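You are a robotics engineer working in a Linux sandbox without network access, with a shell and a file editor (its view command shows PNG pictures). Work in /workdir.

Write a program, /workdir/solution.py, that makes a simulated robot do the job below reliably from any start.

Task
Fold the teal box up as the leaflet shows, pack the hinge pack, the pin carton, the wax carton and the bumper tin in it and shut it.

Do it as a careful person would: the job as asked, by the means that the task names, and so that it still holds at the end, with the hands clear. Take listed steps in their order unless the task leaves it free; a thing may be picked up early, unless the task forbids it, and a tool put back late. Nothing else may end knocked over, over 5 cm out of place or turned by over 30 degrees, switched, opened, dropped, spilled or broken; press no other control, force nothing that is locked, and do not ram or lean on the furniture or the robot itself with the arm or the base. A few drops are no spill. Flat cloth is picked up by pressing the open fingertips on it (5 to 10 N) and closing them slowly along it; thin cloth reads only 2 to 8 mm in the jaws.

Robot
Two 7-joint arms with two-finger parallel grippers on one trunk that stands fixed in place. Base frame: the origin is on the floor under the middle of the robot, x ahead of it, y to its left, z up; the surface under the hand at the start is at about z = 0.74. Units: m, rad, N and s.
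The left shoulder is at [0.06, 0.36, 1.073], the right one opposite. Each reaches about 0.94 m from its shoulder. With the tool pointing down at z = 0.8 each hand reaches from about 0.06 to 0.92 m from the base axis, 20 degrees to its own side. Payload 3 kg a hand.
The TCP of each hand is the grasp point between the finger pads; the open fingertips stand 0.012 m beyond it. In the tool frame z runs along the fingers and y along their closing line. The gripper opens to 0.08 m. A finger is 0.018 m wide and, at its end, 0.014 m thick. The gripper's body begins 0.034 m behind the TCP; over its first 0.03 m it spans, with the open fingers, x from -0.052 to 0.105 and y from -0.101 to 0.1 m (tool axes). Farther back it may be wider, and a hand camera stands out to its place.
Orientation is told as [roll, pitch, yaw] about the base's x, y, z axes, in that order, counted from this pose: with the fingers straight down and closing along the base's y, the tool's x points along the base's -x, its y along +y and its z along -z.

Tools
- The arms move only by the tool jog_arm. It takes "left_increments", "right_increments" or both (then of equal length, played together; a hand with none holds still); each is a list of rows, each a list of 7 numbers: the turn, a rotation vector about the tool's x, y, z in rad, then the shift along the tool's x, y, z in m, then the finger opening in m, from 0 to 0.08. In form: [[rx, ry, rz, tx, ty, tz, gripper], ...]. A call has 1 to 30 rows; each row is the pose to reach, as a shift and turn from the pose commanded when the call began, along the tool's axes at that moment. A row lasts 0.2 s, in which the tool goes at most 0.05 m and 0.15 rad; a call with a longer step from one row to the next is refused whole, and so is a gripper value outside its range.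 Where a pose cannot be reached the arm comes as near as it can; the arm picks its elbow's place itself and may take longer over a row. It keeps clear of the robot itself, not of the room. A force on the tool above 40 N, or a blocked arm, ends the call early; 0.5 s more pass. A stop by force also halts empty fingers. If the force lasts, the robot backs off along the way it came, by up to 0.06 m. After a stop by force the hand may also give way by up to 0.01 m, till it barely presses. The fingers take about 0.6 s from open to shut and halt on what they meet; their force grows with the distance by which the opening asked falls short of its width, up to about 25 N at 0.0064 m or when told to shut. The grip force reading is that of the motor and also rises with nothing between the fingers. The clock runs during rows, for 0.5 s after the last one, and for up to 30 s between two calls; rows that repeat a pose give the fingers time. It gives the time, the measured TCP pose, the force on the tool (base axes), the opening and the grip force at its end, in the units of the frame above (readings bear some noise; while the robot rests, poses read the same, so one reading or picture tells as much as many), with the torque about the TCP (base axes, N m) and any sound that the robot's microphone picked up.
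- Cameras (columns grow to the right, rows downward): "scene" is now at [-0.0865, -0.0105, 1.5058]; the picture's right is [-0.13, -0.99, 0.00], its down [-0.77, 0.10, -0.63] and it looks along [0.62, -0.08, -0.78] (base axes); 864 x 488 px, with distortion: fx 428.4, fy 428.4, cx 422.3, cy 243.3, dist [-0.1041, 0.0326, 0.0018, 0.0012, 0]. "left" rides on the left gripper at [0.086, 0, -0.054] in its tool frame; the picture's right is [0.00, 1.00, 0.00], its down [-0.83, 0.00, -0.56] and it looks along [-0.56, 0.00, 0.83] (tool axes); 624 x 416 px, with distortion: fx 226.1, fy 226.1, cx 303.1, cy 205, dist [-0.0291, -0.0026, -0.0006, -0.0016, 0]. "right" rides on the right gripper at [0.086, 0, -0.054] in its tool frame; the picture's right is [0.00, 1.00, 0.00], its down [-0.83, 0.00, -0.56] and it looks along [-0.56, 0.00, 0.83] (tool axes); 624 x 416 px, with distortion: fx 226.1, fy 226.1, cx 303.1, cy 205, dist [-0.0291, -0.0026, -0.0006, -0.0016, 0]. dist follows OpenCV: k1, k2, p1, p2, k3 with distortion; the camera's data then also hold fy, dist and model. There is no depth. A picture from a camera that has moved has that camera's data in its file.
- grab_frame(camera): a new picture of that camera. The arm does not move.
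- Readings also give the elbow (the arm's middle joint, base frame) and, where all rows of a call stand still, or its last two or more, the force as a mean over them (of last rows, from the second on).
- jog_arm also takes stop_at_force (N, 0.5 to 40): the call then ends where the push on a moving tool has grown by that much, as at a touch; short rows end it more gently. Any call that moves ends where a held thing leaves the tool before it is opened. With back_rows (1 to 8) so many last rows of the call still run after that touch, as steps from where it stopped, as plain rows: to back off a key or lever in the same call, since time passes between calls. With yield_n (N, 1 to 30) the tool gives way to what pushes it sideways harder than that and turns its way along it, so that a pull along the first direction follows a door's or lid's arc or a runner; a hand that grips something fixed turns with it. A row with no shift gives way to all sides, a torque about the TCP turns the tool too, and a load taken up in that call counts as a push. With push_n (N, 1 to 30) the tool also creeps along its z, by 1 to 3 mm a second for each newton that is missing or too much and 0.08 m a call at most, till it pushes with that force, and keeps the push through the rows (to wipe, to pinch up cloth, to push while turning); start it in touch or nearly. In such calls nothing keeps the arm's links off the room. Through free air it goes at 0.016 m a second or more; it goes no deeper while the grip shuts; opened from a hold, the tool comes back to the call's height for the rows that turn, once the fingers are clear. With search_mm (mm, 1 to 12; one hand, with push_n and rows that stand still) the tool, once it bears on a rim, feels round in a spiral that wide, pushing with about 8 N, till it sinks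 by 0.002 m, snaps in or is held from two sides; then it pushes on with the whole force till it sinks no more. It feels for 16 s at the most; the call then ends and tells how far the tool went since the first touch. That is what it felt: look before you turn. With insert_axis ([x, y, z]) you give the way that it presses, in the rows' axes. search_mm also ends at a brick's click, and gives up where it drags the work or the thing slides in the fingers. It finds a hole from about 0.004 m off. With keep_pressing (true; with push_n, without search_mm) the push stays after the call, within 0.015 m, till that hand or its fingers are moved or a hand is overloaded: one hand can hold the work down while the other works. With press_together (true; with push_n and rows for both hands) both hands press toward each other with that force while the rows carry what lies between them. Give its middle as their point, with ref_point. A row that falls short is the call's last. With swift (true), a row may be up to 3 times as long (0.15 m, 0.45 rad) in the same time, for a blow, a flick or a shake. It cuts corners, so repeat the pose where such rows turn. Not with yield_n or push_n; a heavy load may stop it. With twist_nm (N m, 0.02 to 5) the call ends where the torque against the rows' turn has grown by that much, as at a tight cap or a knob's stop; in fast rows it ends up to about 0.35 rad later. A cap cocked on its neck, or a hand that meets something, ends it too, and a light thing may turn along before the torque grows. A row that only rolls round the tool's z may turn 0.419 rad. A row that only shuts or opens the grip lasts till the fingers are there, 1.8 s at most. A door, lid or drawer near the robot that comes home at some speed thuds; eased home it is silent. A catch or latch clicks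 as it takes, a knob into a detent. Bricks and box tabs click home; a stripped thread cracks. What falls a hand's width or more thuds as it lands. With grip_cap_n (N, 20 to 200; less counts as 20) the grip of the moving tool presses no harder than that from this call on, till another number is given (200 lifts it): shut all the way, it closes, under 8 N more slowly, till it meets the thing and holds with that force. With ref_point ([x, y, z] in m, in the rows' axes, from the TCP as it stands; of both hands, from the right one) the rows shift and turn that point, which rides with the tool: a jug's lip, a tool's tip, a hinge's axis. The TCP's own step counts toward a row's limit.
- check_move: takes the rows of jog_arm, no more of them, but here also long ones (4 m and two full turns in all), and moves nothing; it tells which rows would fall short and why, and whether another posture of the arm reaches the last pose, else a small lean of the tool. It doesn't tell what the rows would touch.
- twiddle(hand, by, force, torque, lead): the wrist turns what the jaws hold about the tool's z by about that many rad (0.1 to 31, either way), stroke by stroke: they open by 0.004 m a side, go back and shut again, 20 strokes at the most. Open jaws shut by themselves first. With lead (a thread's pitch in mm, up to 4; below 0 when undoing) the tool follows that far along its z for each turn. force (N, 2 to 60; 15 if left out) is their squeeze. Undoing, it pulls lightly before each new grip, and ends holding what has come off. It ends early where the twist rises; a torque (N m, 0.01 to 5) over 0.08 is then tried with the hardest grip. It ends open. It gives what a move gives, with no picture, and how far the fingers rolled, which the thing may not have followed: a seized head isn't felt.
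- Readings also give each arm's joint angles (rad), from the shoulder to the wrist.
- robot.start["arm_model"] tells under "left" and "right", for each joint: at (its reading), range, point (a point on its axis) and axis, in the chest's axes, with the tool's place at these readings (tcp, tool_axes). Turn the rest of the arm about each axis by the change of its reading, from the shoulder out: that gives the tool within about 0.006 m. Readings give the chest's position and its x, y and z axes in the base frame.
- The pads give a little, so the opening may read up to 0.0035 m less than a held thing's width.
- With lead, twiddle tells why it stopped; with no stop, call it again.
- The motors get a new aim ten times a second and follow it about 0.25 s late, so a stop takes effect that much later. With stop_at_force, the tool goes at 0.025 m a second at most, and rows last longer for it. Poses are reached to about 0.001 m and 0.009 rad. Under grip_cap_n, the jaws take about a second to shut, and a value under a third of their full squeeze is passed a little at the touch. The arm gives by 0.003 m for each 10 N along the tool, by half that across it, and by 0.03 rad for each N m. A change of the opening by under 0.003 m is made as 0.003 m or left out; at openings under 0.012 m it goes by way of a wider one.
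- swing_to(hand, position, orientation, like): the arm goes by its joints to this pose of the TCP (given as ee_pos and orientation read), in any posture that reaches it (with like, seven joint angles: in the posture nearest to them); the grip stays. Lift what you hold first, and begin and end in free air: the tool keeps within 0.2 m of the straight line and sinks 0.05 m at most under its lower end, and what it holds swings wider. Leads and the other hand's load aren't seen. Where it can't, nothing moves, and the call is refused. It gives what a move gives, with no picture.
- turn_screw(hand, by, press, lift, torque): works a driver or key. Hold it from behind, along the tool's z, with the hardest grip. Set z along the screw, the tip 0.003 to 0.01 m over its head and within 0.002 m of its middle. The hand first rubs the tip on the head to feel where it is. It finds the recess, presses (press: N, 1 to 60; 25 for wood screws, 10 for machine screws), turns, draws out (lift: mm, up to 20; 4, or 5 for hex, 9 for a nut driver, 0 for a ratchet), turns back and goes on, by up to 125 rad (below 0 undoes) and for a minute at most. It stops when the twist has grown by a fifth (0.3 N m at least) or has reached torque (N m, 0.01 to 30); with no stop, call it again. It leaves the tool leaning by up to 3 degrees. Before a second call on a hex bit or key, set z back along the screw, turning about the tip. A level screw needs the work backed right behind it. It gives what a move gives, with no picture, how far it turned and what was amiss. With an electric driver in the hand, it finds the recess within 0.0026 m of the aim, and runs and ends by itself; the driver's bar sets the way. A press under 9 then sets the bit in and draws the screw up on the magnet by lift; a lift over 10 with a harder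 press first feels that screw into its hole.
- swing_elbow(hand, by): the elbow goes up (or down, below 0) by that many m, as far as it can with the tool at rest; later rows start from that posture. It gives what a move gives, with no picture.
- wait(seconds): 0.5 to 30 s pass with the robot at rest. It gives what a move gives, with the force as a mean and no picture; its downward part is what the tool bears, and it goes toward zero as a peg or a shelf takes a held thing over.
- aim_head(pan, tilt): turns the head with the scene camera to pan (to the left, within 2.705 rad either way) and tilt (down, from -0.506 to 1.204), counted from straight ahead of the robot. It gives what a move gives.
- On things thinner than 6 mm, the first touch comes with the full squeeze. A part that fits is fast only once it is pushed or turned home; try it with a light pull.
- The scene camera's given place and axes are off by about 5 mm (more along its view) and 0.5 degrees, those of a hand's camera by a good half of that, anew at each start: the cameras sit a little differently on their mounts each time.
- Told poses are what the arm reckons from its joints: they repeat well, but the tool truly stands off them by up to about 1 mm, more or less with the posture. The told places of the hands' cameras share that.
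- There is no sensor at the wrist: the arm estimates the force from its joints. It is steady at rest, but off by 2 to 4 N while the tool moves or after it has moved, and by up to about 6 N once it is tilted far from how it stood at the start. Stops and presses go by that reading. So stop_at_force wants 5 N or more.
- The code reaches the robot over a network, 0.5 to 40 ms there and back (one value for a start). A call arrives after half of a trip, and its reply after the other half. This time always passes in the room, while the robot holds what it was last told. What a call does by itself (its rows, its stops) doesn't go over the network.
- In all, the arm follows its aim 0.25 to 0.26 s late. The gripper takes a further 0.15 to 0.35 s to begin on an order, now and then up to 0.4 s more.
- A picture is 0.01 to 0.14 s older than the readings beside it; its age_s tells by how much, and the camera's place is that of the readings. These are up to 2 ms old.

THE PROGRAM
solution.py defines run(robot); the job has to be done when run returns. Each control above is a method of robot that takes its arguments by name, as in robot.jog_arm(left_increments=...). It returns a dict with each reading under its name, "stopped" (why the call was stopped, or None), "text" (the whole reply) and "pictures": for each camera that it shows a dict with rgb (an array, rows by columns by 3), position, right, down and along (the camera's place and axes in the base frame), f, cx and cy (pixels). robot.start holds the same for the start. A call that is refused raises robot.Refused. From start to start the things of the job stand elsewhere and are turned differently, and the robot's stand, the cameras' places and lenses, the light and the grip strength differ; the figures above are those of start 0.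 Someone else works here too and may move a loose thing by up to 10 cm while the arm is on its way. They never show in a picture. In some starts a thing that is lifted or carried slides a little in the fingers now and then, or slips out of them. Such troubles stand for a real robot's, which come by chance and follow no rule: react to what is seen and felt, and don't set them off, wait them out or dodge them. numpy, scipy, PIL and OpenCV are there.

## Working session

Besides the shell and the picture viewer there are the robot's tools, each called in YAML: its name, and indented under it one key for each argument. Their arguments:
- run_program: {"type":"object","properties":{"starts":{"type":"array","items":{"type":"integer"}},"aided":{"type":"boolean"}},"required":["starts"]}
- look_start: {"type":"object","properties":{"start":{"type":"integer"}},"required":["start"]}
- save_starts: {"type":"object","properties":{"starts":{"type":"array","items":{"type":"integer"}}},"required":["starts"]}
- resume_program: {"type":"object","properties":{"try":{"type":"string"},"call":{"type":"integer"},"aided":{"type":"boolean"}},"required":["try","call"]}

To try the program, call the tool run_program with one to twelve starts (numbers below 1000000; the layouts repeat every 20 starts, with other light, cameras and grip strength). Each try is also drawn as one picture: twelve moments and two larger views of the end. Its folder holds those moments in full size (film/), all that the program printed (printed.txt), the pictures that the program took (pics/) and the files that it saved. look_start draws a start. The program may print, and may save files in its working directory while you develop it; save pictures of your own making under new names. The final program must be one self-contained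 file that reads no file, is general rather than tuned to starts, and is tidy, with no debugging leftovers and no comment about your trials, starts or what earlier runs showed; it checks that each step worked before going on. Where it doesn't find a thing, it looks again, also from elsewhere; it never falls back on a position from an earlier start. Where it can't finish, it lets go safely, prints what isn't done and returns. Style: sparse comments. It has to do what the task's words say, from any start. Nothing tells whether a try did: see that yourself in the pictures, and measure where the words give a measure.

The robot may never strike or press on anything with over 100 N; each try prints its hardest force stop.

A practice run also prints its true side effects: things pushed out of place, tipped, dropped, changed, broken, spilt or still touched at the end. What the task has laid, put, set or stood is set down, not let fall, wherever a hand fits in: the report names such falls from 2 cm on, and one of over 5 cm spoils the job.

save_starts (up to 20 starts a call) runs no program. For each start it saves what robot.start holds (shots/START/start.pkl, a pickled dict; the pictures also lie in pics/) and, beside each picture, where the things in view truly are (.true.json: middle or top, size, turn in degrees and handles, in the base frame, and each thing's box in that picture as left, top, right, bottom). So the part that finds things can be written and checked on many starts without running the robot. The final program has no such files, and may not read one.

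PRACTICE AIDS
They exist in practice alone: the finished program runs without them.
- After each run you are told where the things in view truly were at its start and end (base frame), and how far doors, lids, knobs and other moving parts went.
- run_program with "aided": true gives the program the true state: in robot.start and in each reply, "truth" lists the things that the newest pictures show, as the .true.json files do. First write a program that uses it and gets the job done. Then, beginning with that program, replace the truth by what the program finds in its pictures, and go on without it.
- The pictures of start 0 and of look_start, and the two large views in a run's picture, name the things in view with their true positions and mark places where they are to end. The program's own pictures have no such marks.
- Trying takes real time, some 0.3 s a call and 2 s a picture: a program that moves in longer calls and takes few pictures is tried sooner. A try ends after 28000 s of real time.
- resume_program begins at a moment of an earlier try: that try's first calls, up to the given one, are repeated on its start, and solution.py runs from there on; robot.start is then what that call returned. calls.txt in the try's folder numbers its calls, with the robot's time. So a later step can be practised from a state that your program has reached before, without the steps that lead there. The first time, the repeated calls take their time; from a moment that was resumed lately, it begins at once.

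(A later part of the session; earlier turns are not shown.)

```bash
cd /workdir; cat runs/066*/log.txt | sed -E 's/ q=\[[^]]*\]//g; s/ s-=.*//' | grep -v "   see" | sed -n '1,/#### fold_lid/p' | awk '/^#[0-9]/{l=$0; next} /true/{ if (l ~ / R p=\[ 0.4[0-9]* +-0.[23][0-9]* +0.[78]/) print substr(l,1,130), $0; next} {print}' | sed -E 's/ +/ /g' | cut -c1-200;  sed -n '/#### fold_lid/,$p' runs/066*/log.txt | grep -E "^!!|^####|STOP|REFUSED|^end" | cut -c1-200
```

```text
######## roll_front at call 279 t=572 cpu 0
== locate #284 est [ 0.4549 -0.2004 0.74 ] yaw 0.9 found 0.83 err [-0. 1. -0.] dyaw -0.1 tilt 0 front=53/52 top=66/58 inner=35/46
-- slide_blank ()
== locate #288 est [ 0.4558 -0.2002 0.74 ] yaw 1.0 found 0.90 err [ 1. 1. -0.] dyaw 0.0 tilt 0 front=53/52 top=66/58 inner=35/46
== locate #304 est [ 0.4562 -0.2085 0.74 ] yaw 0.6 found 0.91 err [ 1. 0. -1.] dyaw -0.4 tilt 0 front=53/52 top=66/58 inner=35/46
== locate #310 est [ 0.456 -0.2073 0.74 ] yaw 0.5 found 0.82 err [ 1. 2. -0.] dyaw -0.5 tilt 0 front=49/52 top=65/58 inner=29/46
#325 t=616 jog R p=[ 0.487 -0.327 0.796] F=[-1. 0. 0.] g=0.0599/0 true [0.455, -0.209, 0.741] 0 front=50 top=60 inner=46 s+=90 e--=80 e+-=87
#327 t=619 jog R p=[ 0.487 -0.285 0.792] F=[-0. -0. 2.] g=0.0400/2 true [0.456, -0.207, 0.741] 0 front=87 top=51 inner=51
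#329 t=620 jog R p=[ 0.487 -0.286 0.783] F=[-2. -2. 1.] g=0.0389/1 true [0.456, -0.207, 0.741] 0 front=86 top=61 inner=57
#335 t=627 jog R p=[ 0.487 -0.278 0.781] F=[ 0. -1. -0.] g=0.0392/1 true [0.455, -0.206, 0.741] 0 front=87 top=65 inner=68
#337 t=629 jog R p=[ 0.486 -0.276 0.768] F=[-1. 1. -2.] g=0.0422/1 true [0.455, -0.205, 0.742] 0 front=88 top=76 inner=70
#339 t=631 jog R p=[ 0.486 -0.281 0.768] F=[-1. 1. -2.] g=0.0311/2 true [0.454, -0.206, 0.742] 1 front=88 top=80 inner=78
#341 t=632 jog R p=[ 0.487 -0.284 0.769] F=[ 1. -1. -2.] g=0.0252/3 true [0.454, -0.206, 0.742] 1 front=89 top=84 inner=80
#343 t=633 jog R p=[ 0.486 -0.287 0.77 ] F=[-1. -1. -1.] g=0.0159/14 STOP stopped in row 3 (right hand): the held thing left the true [0.454, -0.206, 0.742] 1 front=90 top=69 inner=106
#345 t=635 jog R p=[ 0.486 -0.287 0.77 ] F=[ 1. -0. -2.] g=0.0204/2 true [0.454, -0.207, 0.742] 0 front=89 top=75 inner=95
#347 t=636 jog R p=[ 0.486 -0.29 0.771] F=[-0. 2. -0.] g=0.0122/19 STOP stopped in row 3 (right hand): the held thing left the true [0.454, -0.207, 0.742] 0 front=90 top=71 inner=109
#349 t=637 jog R p=[ 0.487 -0.29 0.771] F=[-1. -2. 1.] g=0.0122/20 true [0.454, -0.207, 0.742] 1 front=90 top=72 inner=108
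#351 t=638 jog R p=[ 0.486 -0.29 0.771] F=[-0. -2. 0.] g=0.0122/19 true [0.454, -0.207, 0.742] 0 front=90 top=72 inner=108
#353 t=640 jog R p=[ 0.487 -0.29 0.769] F=[1. 0. 2.] g=0.0092/26 true [0.454, -0.206, 0.742] 0 front=90 top=72 inner=108
#355 t=641 jog R p=[ 0.487 -0.29 0.768] F=[ 1. 0. -2.] g=0.0122/0 true [0.454, -0.207, 0.742] 0 front=90 top=70 inner=108
#357 t=643 jog R p=[ 0.487 -0.29 0.759] F=[-1. -2. 10.] g=0.0122/0 true [0.455, -0.207, 0.741] 0 front=90 top=70 inner=108
#359 t=645 jog R p=[ 0.487 -0.29 0.759] F=[-1. -1. 12.] g=0.0092/26 true [0.455, -0.206, 0.742] 0 front=90 top=71 inner=109
#361 t=647 jog R p=[ 0.487 -0.289 0.759] F=[2. 1. 2.] g=0.0122/0 true [0.455, -0.206, 0.742] 0 front=90 top=70 inner=109
#363 t=648 jog R p=[ 0.487 -0.289 0.759] F=[-2. -1. 20.] g=0.0122/0 true [0.455, -0.206, 0.742] 0 front=90 top=70 inner=108
#365 t=650 jog R p=[ 0.487 -0.289 0.759] F=[-3. -4. 22.] g=0.0104/26 true [0.455, -0.206, 0.742] 0 front=90 top=70 inner=109
#367 t=652 jog R p=[ 0.487 -0.289 0.759] F=[-1. -1. -1.] g=0.0122/0 true [0.455, -0.206, 0.742] 0 front=90 top=70 inner=109
#369 t=652 jog R p=[ 0.488 -0.289 0.759] F=[-6. -0. 24.] g=0.0122/0 true [0.455, -0.206, 0.742] 0 front=90 top=70 inner=108
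#371 t=654 jog R p=[ 0.488 -0.29 0.759] F=[-7. -1. 25.] g=0.0104/26 true [0.455, -0.206, 0.742] 0 front=90 top=70 inner=109
#373 t=656 jog R p=[ 0.488 -0.29 0.76 ] F=[-2. 1. -2.] g=0.0122/0 true [0.455, -0.207, 0.742] 0 front=90 top=70 inner=109
#375 t=657 jog R p=[ 0.488 -0.289 0.759] F=[-8. 1. 30.] g=0.0122/0 true [0.455, -0.207, 0.742] 0 front=90 top=70 inner=108
#377 t=659 jog R p=[ 0.488 -0.29 0.759] F=[-7. 1. 30.] g=0.0104/26 true [0.455, -0.206, 0.742] 0 front=90 top=70 inner=109
#379 t=661 jog R p=[ 0.488 -0.29 0.759] F=[2. 0. 1.] g=0.0141/0 true [0.456, -0.207, 0.742] 0 front=90 top=70 inner=109
#381 t=662 jog R p=[ 0.486 -0.282 0.772] F=[ 0. 1. -4.] g=0.0607/0 true [0.456, -0.207, 0.742] 0 front=90 top=70 inner=109
#383 t=664 jog R p=[ 0.486 -0.282 0.852] F=[ 0. -0. -2.] g=0.0607/0 true [0.456, -0.207, 0.742] 0 front=90 top=70 inner=109
== locate #396 est [ 0.4559 -0.2059 0.74 ] yaw 0.4 found 0.80 err [-0. 1. -0.] dyaw -0.6 tilt 0 top=84/70 inner=96/109 e-+=89/87 e++=89/86
######## fold_lid at call 396 t=675 cpu 3
######## fold_lid at call 396 t=675 cpu 3
######## pack at call 475 t=849 cpu 4
#493 t=872 jog R p=[ 0.416 -0.175  0.763] F=[ 0. -2. -0.] g=0.0270/18 q=[ 0.4  0.4  0.1  2.7 -0.2  0.1 -0.9] STOP stopped in row 7 (right hand): the force on the tool changed by as much as was asked; 
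#515 t=901 jog R p=[ 0.491 -0.241  0.763] F=[ 1. -1. -2.] g=0.0370/18 q=[ 0.2  0.4  0.1  2.5 -0.2  0.2 -1.2] STOP stopped in row 7 (right hand): the force on the tool changed by as much as was asked; 
#537 t=930 jog R p=[ 0.488 -0.162  0.764] F=[ 0.  1. -2.] g=0.0451/18 q=[ 0.3  0.4  0.1  2.4 -0.2  0.3 -1. ] STOP stopped in row 7 (right hand): the force on the tool changed by as much as was asked; 
######## shut at call 564 t=968 cpu 6
!! The box is folded, packed and shut.
end t 1052.3 cpu 8.782817905
```

```bash
cd /workdir; wc -l dev/p/*.py; cat dev/p/a_geom.py
```

```text
  173 dev/p/a_geom.py
  397 dev/p/b_vis.py
  229 dev/p/c_arms.py
  821 dev/p/d_job.py
 1620 total
"""Fold the teal box, pack the four things in it and shut it.

Box frame: origin under the middle of the base panel, u across, v toward the lid, z up.
Lengths are in metres, angles in degrees.
"""
from contextlib import suppress
from dataclasses import dataclass
from functools import cache
from itertools import product

import cv2
import numpy as np
from scipy.spatial.transform import Rotation as Rot

D = np.pi / 180
TABLE = 0.74
HALF = 0.0015
UP = np.array([0.0, 0.0, 1.0])


class Retry(Exception):
    """A step went wrong, and another attempt may mend it."""


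class GiveUp(Exception):
    """The job can't be finished."""


def turn(axis, angle):
    return Rot.from_rotvec(np.asarray(axis, float) * angle * D).as_matrix()


def rx(angle):
    return turn((1, 0, 0), angle)


def ry(angle):
    return turn((0, 1, 0), angle)


def rz(angle):
    return turn((0, 0, 1), angle)


def sin(angle):
    return np.sin(angle * D)


def cos(angle):
    return np.cos(angle * D)


def wrap(angle):
    return (angle + 180) % 360 - 180


def vec(*values):
    return np.array(values, float)


def length(v):
    return float(np.linalg.norm(v))


# ---------------------------------------------------------------- the card

SIDE_U, BASE_V, EAR_V, WING_U = 0.0965, 0.0865, 0.0833, 0.0922
WALL, LID = 0.0491, 0.163
LID_V = BASE_V + WALL
FLAP_V = LID_V + LID


class Panel:
    """A convex piece of the flat blank, hinged on its parent."""

    def __init__(self, parent, hinge, outward, outline):
        self.parent = parent
        self.hinge = vec(*hinge, 0)
        self.axis = np.cross(vec(*outward, 0), UP)
        corners = np.array(outline, float)
        if cv2.contourArea(corners.astype(np.float32), True) < 0:
            corners = corners[::-1]
        self.corners = np.c_[corners, np.zeros(len(corners))]
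        edges = np.roll(self.corners, -1, 0) - self.corners
        spans = np.linalg.norm(edges, axis=1)
        self.normals = np.cross(edges / spans[:, None], UP)
        self.limits = (self.normals * self.corners).sum(1)
        counts = np.ceil(spans / 0.006).astype(int)
        self.points = np.vstack([c + np.outer((np.arange(n) + 0.5) / n, e)
                                 for c, e, n in zip(self.corners, edges, counts)])
        self.outward = np.repeat(self.normals, counts, 0)

    def holds(self, points, margin=0.0):
        return (points @ self.normals.T < self.limits + margin).all(1)


def blank():
    def band(v0, v1, w0, w1=None):
        w1 = w0 if w1 is None else w1
        return [(-w0, v0), (w0, v0), (w1, v1), (-w1, v1)]

    def across(parent, v0, v1, *widths):
        return Panel(parent, (0, v0), (0, np.sign(v0)), band(v0, v1, *widths))

    panels = {
        'base': Panel(None, (0, 0), (0, 0), band(-BASE_V, BASE_V, SIDE_U)),
        'front': across('base', -BASE_V, -LID_V, 0.098),
        'top': across('front', -LID_V, -0.1425, 0.0935),
        'inner': across('top', -0.1425, -0.1875, 0.0935, 0.091),
        'back': across('base', BASE_V, LID_V, 0.098),
        'lid': across('back', LID_V, FLAP_V, WING_U),
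        'flap': across('lid', FLAP_V, 0.339, 0.0875, 0.0755),
    }
    wing = [(0, 0.1425), (0.008, 0.1445), (0.016, 0.1495), (0.024, 0.1575), (0.033, 0.171),
            (0.041, 0.187), (0.041, 0.275), (0, 0.292)]
    for s in (-1, 1):
        panels['side', s] = Panel('base', (s * SIDE_U, 0), (s, 0),
                                  [(s * u, v) for u, v in ((SIDE_U, -EAR_V), (0.1455, -EAR_V),
                                                           (0.1455, EAR_V), (SIDE_U, EAR_V))])
        for e, end in ((-1, 0.1414), (1, 0.1392)):
            ear = [(0.0995, EAR_V), (0.0995, end), (0.1335, end), (0.1435, end - 0.018), (0.1435, EAR_V)]
            panels['ear', s, e] = Panel(('side', s), (0, e * EAR_V), (0, e), [(s * u, e * v) for u, v in ear])
        panels['wing', s] = Panel('lid', (s * WING_U, 0), (s, 0), [(s * (WING_U + d), v) for d, v in wing])
    inner = panels['inner']
    plain = (inner.points[:, 1] > -0.187) | (abs(abs(inner.points[:, 0]) - 0.054) > 0.02)
    inner.points, inner.outward = inner.points[plain], inner.outward[plain]
    for name, panel in panels.items():
        beyond = panel.points + 0.0005 * panel.outward
        joined = [p for key, p in panels.items() if key == panel.parent or p.parent == name]
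        panel.creased = np.any([p.holds(beyond) for p in joined], 0)
    return panels


PANELS = blank()
HINGES = [name for name in PANELS if name != 'base']


class Box:
    """Where the base panel is and how far each other panel is folded."""

    def __init__(self, origin, axes, fold=None):
        self.origin = np.array(origin, float)
        self.axes = axes
        self.fold = {name: 0.0 for name in HINGES} | (fold or {})

    @classmethod
    def lying(cls, x, y, yaw, fold=None):
        return cls((x, y, TABLE), rz(yaw), fold)

    @property
    def yaw(self):
        return np.arctan2(self.axes[1, 0], self.axes[0, 0]) / D

    def folded(self, fold):
        return Box(self.origin, self.axes, self.fold | fold)

    def world(self, p):
        return self.origin + np.asarray(p, float) @ self.axes.T

    def local(self, p):
        return (np.asarray(p, float) - self.origin) @ self.axes

    def frames(self):
        frames = {'base': (self.axes, self.world(HALF * UP))}
        for name in HINGES:
            panel = PANELS[name]
            R, t = frames[panel.parent]
            bent = R @ turn(panel.axis, self.fold[name])
            frames[name] = (bent, t + (R - bent) @ panel.hinge)
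        return frames

    def outlines(self):
        return [PANELS[name].corners @ R.T + t for name, (R, t) in self.frames().items()]
```

```bash
cd /workdir; cat dev/p/c_arms.py
```

```text
# ---------------------------------------------------------------- moving

HANDS = ('left', 'right')
DOWN = np.diag([-1.0, 1.0, -1.0])
TIP = 0.012
FINGER = 0.014
GRIP_Z = 0.008
SHOULDER_Z = 1.073
SHOULDER = {'left': vec(0.06, 0.36), 'right': vec(0.06, -0.36)}
PARK = {'left': vec(0.42, 0.3, 1.12), 'right': vec(0.42, -0.52, 1.08)}
STRAIGHT = np.eye(3)
LEVEL = rx(90)
# The fingers close along u, and the camera points away from the other hand.
ACROSS = {'left': rz(-90), 'right': rz(90)}


def pose_at(box, point, lean, grip=None, side=0.0):
    """Tool pose that puts the fingertips' middle, or the spot side along the closing line, on a point of the box."""
    R = box.axes @ lean @ DOWN
    return box.world(point) - R @ (0, side, TIP), R, grip


def fingers(opening):
    return [(None, None, opening)]


def azimuth(hand, place):
    dx, dy = place[:2] - SHOULDER[hand]
    return np.arctan2(dy, dx) / D


def reaches(hand, place, yaw=0, lean=0):
    way = rz(yaw) @ ry(lean) @ -UP
    flange = vec(*(place[:2] - SHOULDER[hand]), TABLE + GRIP_Z - SHOULDER_Z) - 0.219 * way
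    along = flange @ way
    return length(flange[:2]) > 0.28 and np.hypot(along, length(flange - along * way) - 0.088) < 0.703


def wrist_yaw(hand, place, yaw):
    """The yaw, unwrapped into the wrist's range at this place, or None."""
    middle = azimuth(hand, place) + (-45 if hand == 'left' else 45)
    return middle + wrap(yaw - middle) if abs(wrap(yaw - middle)) < 152 else None


@cache
def underside(opening, lean):
    """Points of the hand's underside, from the middle of the fingertips, at yaw 0."""
    def patch(x0, x1, y0, y1, height):
        xs, ys = (np.linspace(a, b, int((b - a) / 0.006) + 2) for a, b in ((x0, x1), (y0, y1)))
        return [(x, s * y, height) for x in xs for y in ys for s in (-1, 1)]

    outer = opening / 2 + FINGER
    points = (patch(-0.009, 0.009, opening / 2, outer, 0) + patch(-0.012, 0.012, outer, outer + 0.008, 0.02)
              + patch(-0.014, 0.014, outer, outer + 0.024, 0.03) + patch(-0.05, 0.05, 0, 0.101, 0.046)
              + patch(-0.11, -0.05, 0, 0.045, 0.046) + patch(-0.125, 0.07, 0, 0.065, 0.11))
    return np.array(points) @ ry(lean).T


def room(heights, points, place, height, yaw):
    """Least gap between these points of the hand and what stands below them."""
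    flat = points[:, :2] @ rz(yaw)[:2, :2].T + place[:2]
    return float((height + points[:, 2] - heights[cells(flat)]).min())


def hand_points(position, axes, opening):
    return position + (underside(round(opening, 2), 0) @ DOWN + (0, 0, TIP)) @ axes.T


def angle_between(a, b):
    return Rot.from_matrix(a.T @ b).magnitude()


def between(start, goal, count):
    """Even steps from one row of poses to another."""
    def pose(t, old, new):
        spin = Rot.from_matrix(old[1].T @ new[1]).as_rotvec()
        return old[0] + t * (new[0] - old[0]), old[1] @ Rot.from_rotvec(t * spin).as_matrix(), new[2]

    return [{hand: pose(t, start[hand], goal[hand]) for hand in goal}
            for t in np.linspace(0, 1, max(1, int(np.ceil(count - 1e-6))) + 1)[1:]]


@dataclass(order=True)
class Grasp:
    """A way to hold a thing from above. A lean raises the camera's side; clear ways cost under 3."""
    cost: float
    hand: str
    yaw: float
    lean: float
    opening: float

    def pose(self, place, height, yaw=None, grip=None):
        axes = rz(self.yaw if yaw is None else yaw) @ ry(self.lean) @ DOWN
        return vec(place[0], place[1], TABLE + height) - TIP * axes[:, 2], axes, grip


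def widen(heights, count):
    return cv2.dilate(heights, cv2.getStructuringElement(cv2.MORPH_ELLIPSE, (2 * count + 1,) * 2))


class Arms:
    """Moves the hands through absolute poses: (position, tool axes, opening), None for unchanged."""

    def __init__(self, robot):
        self.robot, self.reply = robot, robot.start
        self.aim = {hand: self.pose(hand) for hand in HANDS}
        self.grip = {hand: self.width(hand) for hand in HANDS}
        self.parked = set()
        self.laden = None
        self.clicks = 0
        self.table_corner = vec(0.2, -0.6)

    def pose(self, hand):
        turned = Rot.from_euler('xyz', self.reply[hand + '_orientation']).as_matrix()
        return vec(*self.reply[hand + '_ee_pos']), turned @ DOWN

    def width(self, hand):
        return float(self.reply[hand + '_grip_width'])

    def note(self, reply):
        self.reply = reply
        self.clicks += sum(line.count('click') for line in reply['text'].split('\n') if line.startswith('heard'))

    def wait(self, seconds):
        self.note(self.robot.wait(seconds=seconds))

    def rows(self, paths, step, hold):
        """Cut the paths into rows that sink slowly near the table and never go into it."""
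        rows = [{hand: (*self.aim[hand], self.grip[hand]) for hand in paths}]
        for i in range(max(map(len, paths.values()))):
            start = rows[-1]
            goal = {hand: [old if new is None else new for old, new in zip(start[hand], path[min(i, len(path) - 1)])]
                    for hand, path in paths.items()}
            count = max(max(length(goal[hand][0] - start[hand][0]) / step,
                            angle_between(start[hand][1], goal[hand][1]) / (0.13 if step > 0.008 else 0.06))
                        for hand in paths)
            for row in between(start, goal, count):
                sinking = [0]
                for hand in paths:
                    before, after = hand_points(*rows[-1][hand]), hand_points(*row[hand])
                    sunk = before[:, 2].min() - after[:, 2].min()
                    if after[:, 2].min() < TABLE + 0.05:
                        sinking.append(sunk / 0.01)
                    if sunk > 0 and (after[(after[:, :2] > self.table_corner).all(1), 2] < TABLE - 0.008).any():
                        raise Retry(f'the {hand} hand would meet the table')
                rows += between(rows[-1], row, max(sinking))
        return rows[1:] + rows[-1:] * hold

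    def move(self, paths, step=0.04, hold=0, **options):
        """Gives False if stop_at_force ended the move; raises Retry if anything else did."""
        rows = self.rows(paths, step, hold)
        self.parked -= set(paths)
        for _ in range(len(rows)):
            batch, rows = rows[:30], rows[30:]
            for hand in paths:
                p0, R0 = self.aim[hand]
                options[hand + '_increments'] = [
                    [*Rot.from_matrix(R0.T @ R).as_rotvec().tolist(), *((p - p0) @ R0).tolist(),
                     float(np.clip(grip, 0, 0.08))] for p, R, grip in (row[hand] for row in batch)]
            self.note(self.robot.jog_arm(**options))
            stopped = self.reply['stopped']
            miss = [max(length(row[h][0] - self.pose(h)[0]) + 0.1 * angle_between(row[h][1], self.pose(h)[1])
                        for h in paths) for row in batch]
            short = miss[-1] > (0.008 if 'out of reach' in self.reply['text'] else 0.02)
            reached = int(np.argmin(miss)) if stopped else len(batch) - 1
            for hand in paths:
                self.aim[hand] = self.pose(hand) if stopped or short else batch[-1][hand][:2]
                self.grip[hand] = batch[reached][hand][2]
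            if stopped and 'left the' in stopped and not self.laden:
                rest = batch[min(reached + 1, len(batch) - 1):] + rows
                rows = self.rows({hand: [row[hand] for row in rest] for hand in paths}, 0.04, 0)
            elif stopped and 'stop_at_force' in options and 'left the' not in stopped:
                return False
            elif stopped or short:
                raise Retry(stopped or 'a hand fell short of its pose')
            if not rows:
                break
        return True

    def clamp(self, hand, thickness, play, cap=200):
        self.move({hand: fingers(0)}, hold=3 if cap == 200 else 6, grip_cap_n=cap)
        self.check_grip(hand, thickness, play)

    def check_grip(self, hand, thickness, play):
        if abs(self.width(hand) - thickness) > play:
            raise Retry(f'the {hand} jaws read {self.width(hand):.4f} m instead of {thickness:.4f} m')

    def swing(self, hand, position, yaw, grip=None):
        """To an upright pose in free air, with the elbow up and the forearm untwisted."""
        side = -1 if hand == 'left' else 1
        heading = azimuth(hand, position)
        far = length(position[:2] - SHOULDER[hand])
        bend = [float(np.interp(far, (0.36, 0.55, 0.7), q)) for q in ((-0.45, 0.05, 0.55), (2.4, 1.95, 1.2), (1.2, 1.15, 1.4))]
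        like = [side * heading * D, bend[0], 0.0, bend[1], 0.0, bend[2], side * (heading - yaw) * D]
        self.note(self.robot.swing_to(hand=hand, position=position.tolist(), orientation=[0.0, 0.0, float(wrap(yaw) * D)],
                                      like=[float(q) for q in like]))
        self.parked.discard(hand)
        stopped = self.reply['stopped']
        self.aim[hand] = self.pose(hand) if stopped else (position, rz(yaw) @ DOWN)
        if stopped:
            raise Retry(stopped)
        if grip is not None and abs(grip - self.grip[hand]) > 0.001:
            self.move({hand: fingers(grip)}, hold=1)

    def rise(self, hand, z):
        position = self.aim[hand][0]
        if position[2] < z - 0.02:
            outward = position[:2] - SHOULDER[hand]
            first = vec(*position[:2], max(position[2], min(z, TABLE + 0.22)))
            self.move({hand: [(first, None, None),
                              (vec(*(SHOULDER[hand] + outward * min(1, 0.68 / length(outward))), z), None, None)]})

    def park(self, *hands):
        for hand in hands:
            if hand not in self.parked:
                self.rise(hand, PARK[hand][2])
                self.swing(hand, PARK[hand], 0, 0.08)
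                self.parked.add(hand)

    def hover(self, hand, pose, yaw):
        """To a pose in free air; from afar by way of an upright one above it."""
        position, axes = self.aim[hand]
        if length(pose[0][:2] - position[:2]) > 0.06 or angle_between(axes, pose[1]) > 1.7:
            outward = pose[0][:2] - SHOULDER[hand]
            self.rise(hand, 1.06)
            self.swing(hand, vec(*(SHOULDER[hand] + outward * min(1, 0.68 / length(outward))), 1.07), yaw)
        self.move({hand: [pose]})
```

```bash
cd /workdir; sed -n 1,420p dev/p/d_job.py
```

```text
# ---------------------------------------------------------------- the job

def both(name, angle, *more):
    return {(name, s, *more): angle for s in (-1, 1)}


def polar(angle):
    return vec(0, cos(angle), sin(angle))


def on_lid(angle, along, back=90):
    return vec(0, BASE_V, HALF) + WALL * polar(back) + along * polar(angle)


STRIP = ('front', 'top', 'inner')
TRAY = both('side', 89) | both('ear', 89.5, -1) | {'front': 89.5, 'top': 84, 'inner': 95.5}
OPEN = TRAY | both('ear', 86, 1) | both('wing', 88) | {'flap': 51, 'back': 36, 'lid': 0}
CURLED = [dict(zip(STRIP, angles)) for angles in ((0, 0, 0), (45, 0, 0), (52, 58, 10), (52, 58, 46), (32, 60, 30))]
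SWUNG = [dict(zip(('back', 'lid', 'flap'), angles)) for angles in
         ((45, 10, 55), (45, 30, 60), (50, 45, 60), (60, 55, 60), (75, 65, 65), (87, 70, 70), (88, 80, 88), (88, 92, 88))]
LID_PLAY = {'back': 8, 'lid': 3, 'flap': 4}
CARD, DOUBLE_WALL = 0.003, 0.0094
GRIP_U = 0.03
LEANS = (0, 10, 20, 30)
IN_VIEW = vec(0.47, -0.22, 1.02)
STAND_BY = (vec(0.45, 0.15, 1.21), ACROSS['left'] @ DOWN, 0.08)


class Job:
    def __init__(self, robot):
        self.robot = robot
        self.arms = Arms(robot)
        self.fixes = {camera: np.zeros(6) for camera in MOUNT_PLAY}
        self.box = self.bench = self.held = None
        self.places = {}
        self.packed, self.sighted = set(), set()
        self.calibrated = False

    def steps(self):
        return [('find the blank', self.survey, 4), ('fold the sides up', self.fold_sides, 5),
                ('fold the ears in', self.fold_ears, 4), ('roll the front wall in', self.roll_front, 4),
                ('fold the wings, the flap and the back wall', self.fold_lid, 4),
                ('pack the things', self.pack, 12), ('shut the lid', self.shut, 4)]

    def at(self, point, lean, grip=None, side=0.0):
        return pose_at(self.box, point, lean, grip, side)

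    def left(self, *poses, **options):
        return self.arms.move({'left': poses}, **options)

    def right(self, *poses, **options):
        return self.arms.move({'right': poses}, **options)

    def release(self, hand):
        """Open the hand and draw it back along its fingers."""
        if hand not in self.arms.parked:
            position, axes = self.arms.aim[hand]
            with suppress(Retry, self.robot.Refused):
                self.arms.move({hand: fingers(self.arms.width(hand) + 0.014)}, hold=3)
                self.arms.move({hand: [(position - 0.07 * axes[:, 2], None, None)]}, step=0.02)

    def let_go(self):
        """Set down what is still held, and take both hands away."""
        hand, self.arms.laden = self.arms.laden, None
        with suppress(Retry, self.robot.Refused):
            if hand and self.arms.width(hand) > 0.015:
                position = self.arms.aim[hand][0]
                self.arms.move({hand: [(vec(*position[:2], TABLE + TIP + GRIP_Z), None, None)]},
                               step=0.005, stop_at_force=6)
            if self.held and self.arms.width('right') > 0.001:
                self.release('left')
                with suppress(Retry, self.robot.Refused):
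                    self.arms.park('left')
                self.set_down()
        self.held = None
        for hand in HANDS:
            self.release(hand)
        for hand in HANDS:
            with suppress(Retry, self.robot.Refused):
                self.arms.park(hand)

    # ---- looking

    def look(self, camera):
        return View(camera, self.robot.grab_frame(camera=camera)['pictures'][camera], self.fixes[camera])

    def locate(self, cameras=('scene',), loose=None, folds=({},), views=None, least=0.45):
        """Measure the box on the table anew, trying each of the folds; the first camera is the scene camera."""
        views = views or [self.look(camera) for camera in cameras]
        guesses = [self.box.folded(fold) for fold in folds]
        box = max((fit_box(views, guess, loose) for guess in guesses), key=lambda b: b.found)
        if box.found < least + 0.15:
            rough = [search_box(views[0], guess.fold) or guess for guess in guesses]
            box = max(box, *(fit_box(views, guess, loose) for guess in rough), key=lambda b: b.found)
        if box.found < least:
            raise Retry('the box is not seen as it should be')
        moved = length(box.origin - self.box.origin)
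        self.box = box
        return moved

    def spot_things(self, view):
        for thing in THINGS:
            if thing not in self.packed:
                place, score = thing.find(view, self.bench.holds)
                known = self.places.get(thing)
                if score > 0.65 or score > 0.25 and (known is None or length(place[:2] - known[:2]) > 0.04):
                    self.places[thing] = place
                    if thing not in self.sighted:
                        self.sighted.add(thing)
                        self.bench.strike([thing.corners(place)])

    def search_things(self):
        self.arms.park(*HANDS)
        self.spot_things(self.look('scene'))
        for hand, across, yaw in (('right', 0.25, 180), ('left', 0.45, -180), ('right', 0.2, 0), ('left', 0.45, 0)):
            if all(thing in self.places for thing in THINGS):
                return
            self.arms.swing(hand, vec(0.6, self.bench.right + across, 1.07), yaw)
            self.spot_things(self.look(hand))
            self.arms.park(hand)
        lost = [thing.name for thing in THINGS if thing not in self.places]
        if lost:
            raise Retry('not found: ' + ', '.join(lost))

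    def survey(self):
        self.arms.park(*HANDS)
        for pan in (-0.2, -0.55, 0.15):
            self.arms.note(self.robot.aim_head(pan=pan, tilt=0.9))
            view = self.look('scene')
            rough = search_box(view, {})
            self.box = rough and fit_box([view], rough)
            if self.box and self.box.found > 0.55:
                break
        else:
            raise Retry('the blank is not seen')
        earlier = [View(camera, self.robot.start['pictures'][camera]) for camera in HANDS]
        self.box = fit_box([view] + earlier, self.box, fixes=self.fixes)
        self.bench = Bench(view, self.box)
        self.arms.table_corner = vec(self.bench.near, self.bench.right)
        for view in earlier + [view]:
            self.spot_things(view)

    def calibrate(self):
        """Learn how the cameras sit by viewing the flat blank with each hand at two yaws."""
        views = [self.look('scene')]
        for hand, shots in (('left', ((0, 0.12), (-90, 0.16))), ('right', ((90, -0.03), (0, 0.02)))):
            for yaw, v in shots:
                self.arms.hover(hand, self.at((0, v, 0.2), rz(yaw)), yaw)
                views.append(self.look(hand))
            self.arms.park(hand)
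        fixes = dict(self.fixes)
        box = fit_box(views, self.box, fixes=fixes)
        if min(fit_box([view], box, shift=1e-5, reaches=(3,)).found for view in views) < 0.6:
            raise Retry('the views of the blank disagree')
        self.box, self.fixes, self.calibrated = box, fixes, True

    # ---- carrying things

    def obstacles(self, box, but=None):
        heights = np.maximum(self.bench.heights, box_heights(box))
        for thing, place in self.places.items():
            if thing is not but:
                heights = np.maximum(heights, paint(blank_map(), thing.corners(place), thing.size[2] + CARD))
        return widen(heights, 1), widen(heights, 3)

    def grasps(self, thing, place, obstacles, hands=HANDS, leans=(0,)):
        """The ways to hold the thing at this place, best first."""
        ways = []
        yaws = range(0, 360, 15) if thing.round else (place[2], place[2] + 180)
        for hand, yaw, lean in product(hands, yaws, leans):
            yaw = wrist_yaw(hand, place, yaw)
            if yaw is not None and reaches(hand, place, yaw, lean):
                for spare in (0.022, 0.011):
                    opening = thing.size[1] + spare
                    tight, wide = (room(h, underside(opening, lean), place, GRIP_Z, yaw) for h in obstacles)
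                    cost = (0 if wide > 0 else 1.5 if tight > 0 else 3 - 100 * tight) + 0.7 * (spare < 0.02)
                    cost += 0.2 * (hand == 'left') + lean / 100 + abs(yaw - (90 if hand == 'right' else -90)) / 1000
                    ways.append(Grasp(cost, hand, yaw, lean, opening))
        return sorted(ways)

    def packing_grasps(self, thing, place, tray, obstacles):
        hands = [hand for hand in HANDS if reaches(hand, tray.world((*thing.slot, 0)))]
        return [way for way in self.grasps(thing, place, obstacles, hands) if way.cost < 3]

    def take(self, thing, way):
        place, hand = self.places[thing], way.hand
        for height in (0.2, 0.07):
            self.arms.hover(hand, way.pose(place, height, grip=way.opening), way.yaw)
            seen, score = thing.find(self.look(hand), lambda p: length(p[:2] - place[:2]) < 0.16)
            if score < 0.5:
                del self.places[thing]
                raise Retry(f'the {thing.name} is not where it was')
            turned = 0 if thing.round else wrap(2 * (seen[2] - way.yaw)) / 2
            moved = length(seen[:2] - place[:2])
            self.places[thing] = place = seen
            if moved > 0.02 or abs(turned) > 20:
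                raise Retry(f'the {thing.name} lies otherwise than planned for')
            way.yaw += turned
        self.arms.move({hand: [way.pose(place, 0.07)]}, step=0.02)
        if not self.arms.move({hand: [way.pose(place, GRIP_Z)]}, step=0.005, stop_at_force=8):
            raise Retry(f'a finger met something beside the {thing.name}')
        self.arms.clamp(hand, thing.size[1] - 0.001, 0.004, cap=20)
        self.arms.laden = hand

    def carry(self, thing, way, goal, goal_yaw):
        """Take the held thing to above the goal, as low as the things on the way allow."""
        start, end = vec(*self.places.pop(thing)[:2], way.yaw), vec(*goal[:2], goal_yaw)
        heights = self.obstacles(self.box)[1]
        load = thing.shape * (1, 1, 0) - GRIP_Z * UP
        points = np.vstack([underside(thing.size[1], way.lean), load, load * (0.5, 0.5, 1)])
        straight = np.linspace(start, end, 14)
        beside = vec(min(start[0], self.box.origin[0] + 0.23), *end[1:])
        bent = np.vstack([np.linspace(start, beside, 12), np.linspace(beside, end, 8)[1:]])
        height, route = next(((height, route) for height, route in product((0.045, 0.075, 0.1, 0.15), (straight, bent))
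                              if all(reaches(way.hand, p, p[2], way.lean) for p in route[2:-2])
                              and all(room(heights, points, p, height, p[2]) > 0.01 for p in route)), (0.22, straight))
        self.arms.move({way.hand: [way.pose(start, 0.025)]}, step=0.01)
        self.arms.move({way.hand: [way.pose(p, height, p[2]) for p in route]}, step=0.03)
        self.arms.check_grip(way.hand, thing.size[1] - 0.001, 0.004)
        way.yaw = goal_yaw
        return height

    def put(self, thing, way, goal, height, floor):
        hand = way.hand
        self.arms.move({hand: [way.pose(goal, height), way.pose(goal, GRIP_Z + 0.03)]}, step=0.02)
        self.arms.move({hand: [way.pose(goal, GRIP_Z + floor)]}, step=0.004, stop_at_force=6)
        self.arms.laden = None
        self.arms.move({hand: fingers(thing.size[1] + 0.006)}, hold=3)
        self.arms.move({hand: [way.pose(goal, 0.06)]}, step=0.02)
        self.arms.move({hand: [way.pose(goal, 0.2, grip=0.08)]})
        self.places[thing] = vec(*goal[:2], way.yaw)

    def put_aside(self, thing, busy, tray):
        """Move a thing to the nearest free spot from which it can be packed later."""
        place = self.places[thing]
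        now, later = self.obstacles(self.box, thing), self.obstacles(tray, thing)
        others = blank_map()
        for other, there in self.places.items():
            if other is not thing:
                paint(others, other.corners(there), 1)
        ways = {(way.hand, way.lean): way for way in self.grasps(thing, place, now, leans=LEANS)[::-1]}
        ways = sorted(ways.values())
        ways = [way for way in ways if way.cost < max(3, ways[0].cost + 0.5)]
        for (gap, limit), way in product(((8, 1), (3, 1), (1, 3)), ways):
            taken = grow(~self.bench.free | busy | grow(others, gap), thing.size[0] / 2 / CELL + 1)
            spots = [spot for spot in GRID[::3, ::3][~taken[::3, ::3]]
                     if any(reaches(hand, spot + (0.015, 0)) for hand in HANDS)]
            for spot, spot_yaw in product(sorted(spots, key=lambda p: length(p - place[:2])),
                                          (0,) if thing.round else (90, 0, way.yaw)):
                goal = vec(*spot, spot_yaw)
                yaws = [lay.yaw for lay in self.grasps(thing, goal, now, [way.hand], [way.lean]) if lay.cost < limit]
                if yaws and any(w.cost < limit for w in self.packing_grasps(thing, goal, tray, later)):
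                    self.take(thing, way)
                    height = self.carry(thing, way, goal, min(yaws, key=lambda yaw: abs(yaw - way.yaw)))
                    self.put(thing, way, goal, height, 0)
                    return
        raise Retry(f'there is no way to put the {thing.name} aside')

    def easiest(self, things):
        def cost(thing):
            ways = self.grasps(thing, self.places[thing], self.obstacles(self.box, thing), leans=LEANS)
            return ways[0].cost if ways else np.inf

        return min(things, key=cost)

    def clear_space(self):
        """Move the things off the blank, out of its way and out of the hands' working room."""
        for _ in range(10):
            self.search_things()
            goal, busy = self.bench.fold_place, blank_map()
            paint(busy, [goal.world((u, v, 0)) for u in (-0.16, 0.16) for v in (-0.2, 0.5)], 1)
            for t in np.linspace(0, 1.2, 13):
                origin = self.box.origin + t * (goal.origin - self.box.origin)
                for outline in Box(origin, rz(self.box.yaw * (1 - t)), self.box.fold).outlines():
                    paint(busy, outline, 1)
            busy = grow(busy, 3)
            in_way = [thing for thing, place in self.places.items()
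                      if busy[paint(blank_map(), thing.corners(place), 1) > 0].any()]
            if not in_way:
                return
            try:
                self.put_aside(self.easiest(in_way), grow(busy, 2), self.bench.tray_place.folded(OPEN))
            except Retry as trouble:
                print('Clearing the table:', trouble)
                self.let_go()
            self.arms.park(*HANDS)
            self.locate()
        raise Retry('things are still in the way')

    # ---- folding

    def at_edge(self):
        shift = self.bench.fold_place.origin - self.box.origin
        return abs(shift[0]) < 0.02 and -0.008 < shift[1] < 0.015 and abs(self.box.yaw) < 5

    def slide_blank(self):
        """Draw the blank with the fingertips till it lies square, its front strip over the table's edge."""
        flat = max(self.box.fold.values()) < 10
        for _ in range(12):
            self.arms.park(*HANDS)
            self.locate(loose=None if flat else both('side', 10))
            self.clear_space()
            if self.at_edge():
                return
            box = self.box
            shift, spin = self.bench.fold_place.origin - box.origin, wrap(-box.yaw)
            # The fingertips creep over the card, and must not get as far as a slot or crease.
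            share = min(1.3, 0.13 / (length(shift) + 0.16 * abs(spin) * D))
            path = [Box(box.origin + t * shift, rz(box.yaw + t * spin)) for t in np.linspace(0, share, 7)]
            spots = {hand: v for hand, v in (('left', 0.22), ('right', 0.005))
                     if all(self.bench.holds(b.world((u, v, 0)), 0.015) for b in path for u in (-0.05, 0.05))}
            if len(spots) == 2 and (abs(spin) < 4 or not flat):
                del spots['right']
            if not spots:
                raise GiveUp('the blank lies too far over the edge to be drawn')
            square = rz(np.clip(box.yaw, -45, 45) - box.yaw)

            def poses(boxes, z):
                return {hand: [pose_at(b, (0, v, z), square @ ACROSS[hand], 0.08) for b in boxes] for hand, v in spots.items()}

            for hand, (pose,) in poses([box], 0.2).items():
                self.arms.hover(hand, pose, -90 if hand == 'left' else 90)
            self.arms.move(poses([box], 0.012))
            self.arms.move(poses([box], HALF), step=0.003)
            self.arms.move(poses(path, HALF), step=0.005, stop_at_force=15)
            self.arms.move({hand: [(self.arms.aim[hand][0] + 0.03 * UP, None, None)] for hand in spots}, step=0.015)
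            self.box = path[4].folded(box.fold)
        raise Retry('the blank does not follow the fingers')

    def hold_at(self, box, lift=0.0):
        """Pose of the right hand that puts the card it holds at box."""
        tip, lean = self.held
        return pose_at(box, tip + lift * UP, lean)

    def set_down(self):
        tip, lean = self.held
        flat = self.box.fold['front'] < 45
        self.box = (self.bench.fold_place if flat else self.bench.tray_place).folded(self.box.fold)
        self.right(self.hold_at(self.box, 0.2), self.hold_at(self.box, 0.025), step=0.02)
        self.right(self.at(tip, lean @ rx(-11) if flat else lean), step=0.005)

    def check_hold(self):
        """Hold the card level, see whether it has slid in the right hand, and allow for that."""
        box = Box(IN_VIEW, STRAIGHT, self.box.fold)
        self.left(STAND_BY)
        self.right(self.hold_at(box), step=0.03)
        loose = {'back': 3, 'lid': 3} | {name: 8 for name in HINGES if 30 < box.fold[name] < 80}
        if box.fold['front'] < 45:
            guess = Box(IN_VIEW - (0, 0.007, 0.039), rx(-20), box.fold | dict.fromkeys(STRIP, -10))
            loose |= dict.fromkeys(STRIP, 3)
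            self.arms.check_grip('right', CARD, 0.0017)
        else:
            guess = Box(IN_VIEW, rx(-1), box.fold)
            self.arms.check_grip('right', DOUBLE_WALL, 0.002)
        seen = fit_box([self.look('scene'), self.look('left')], guess, loose, aloft=True)
        if seen.found < 0.35:
            raise Retry('the card is not seen in the hand')
        slid = (seen.origin - guess.origin) * (1, 1, 0)
        if length(slid) > 0.004 or abs(seen.yaw) > 1.5:
            tip, lean = self.held
            self.held = (rz(-seen.yaw) @ (tip - slid), rz(-seen.yaw) @ lean)
        self.box.fold |= {name: seen.fold[name] for name in loose if box.fold[name] > 30}

    def fold_aloft(self, name, v, place, tilts, top, sag, hold):
        """The right hand holds the card in the air and tilts it; the left hand folds one panel to top degrees.

        The spot v of the crease stays at the origin of place.
        """
        panel = PANELS[name]
        outward = np.cross(UP, panel.axis)
        hinge = panel.hinge + (0, v, 0)
        grip = ACROSS['left'] if outward[0] else STRAIGHT

        def tilted(tilt):
            axes = place.axes @ turn(panel.axis, tilt)
            return self.hold_at(Box(place.origin - axes @ (hinge - sag * UP), axes))

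        def pinch(angle, opening=None, depth=0.021):
            return pose_at(place, depth * turn(panel.axis, angle) @ outward, turn(panel.axis, angle - 90) @ grip, opening)

        self.check_hold()
        start = self.box.fold[name]
        tilt = max(tilts[1], tilts[0] - start)
        self.right(tilted(tilt), step=0.03)
        self.left(pinch(90, 0.08, 0.12), pinch(45 + (tilt + start) / 2, depth=0.11), pinch(tilt + start, depth=0.09))
        self.left(pinch(tilt + start), step=0.02)
        self.arms.clamp('left', CARD, 0.0017)
        both_ways = np.linspace((tilt, start), (tilts[1], top), 13)[1:]
        self.arms.move({'left': [pinch(a + b) for a, b in both_ways], 'right': [tilted(a) for a, _ in both_ways]})
        self.arms.wait(hold)
        rest = tilts[1] + 0.59 * top
        self.left(*map(pinch, np.linspace(tilts[1] + top, rest, 6)), pinch(rest, 0.06), hold=3)
        self.left(pinch(rest, depth=0.09), pinch(90, depth=0.12))
        self.box.fold[name] = 0.5 * top

    def fold_sides(self):
        self.slide_blank()
        if not self.calibrated:
            self.calibrate()
        tip, away = vec(0, -0.15, HALF), vec(0, -0.08, 0)
        self.arms.hover('right', self.at(tip + away + 0.2 * UP, rx(45), 0.05), 0)
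        self.right(self.at(tip + away + 0.1 * UP, LEVEL), self.at(tip + away, LEVEL))
        if self.locate() > 0.01:
            raise Retry('the blank has moved')
        self.right(self.at(tip + away, LEVEL), self.at(tip, LEVEL), step=0.02)
        self.arms.clamp('right', CARD, 0.0017)
        self.held = (tip, rx(11) @ LEVEL)
        self.right(self.hold_at(self.box, 0.03), self.hold_at(self.box, 0.2), step=0.02)
        self.arms.hover('left', STAND_BY, -90)
        for s, place in ((-1, Box((0.42, -0.15, 1.04), STRAIGHT)), (1, Box((0.48, -0.13, 1.04), rz(20)))):
            if self.box.fold['side', s] < 50:
                self.fold_aloft(('side', s), 0.04, place, (55, 10), 120, 0.012, 8)
        self.check_hold()
        self.set_down()
        self.right(*fingers(0.05), hold=3)
        tip, self.held = self.held[0], None
        self.right(self.at(tip + away, LEVEL), self.at(tip + away + 0.15 * UP, LEVEL),
                   self.at((0, -0.15, 0.28), rx(30)))
```

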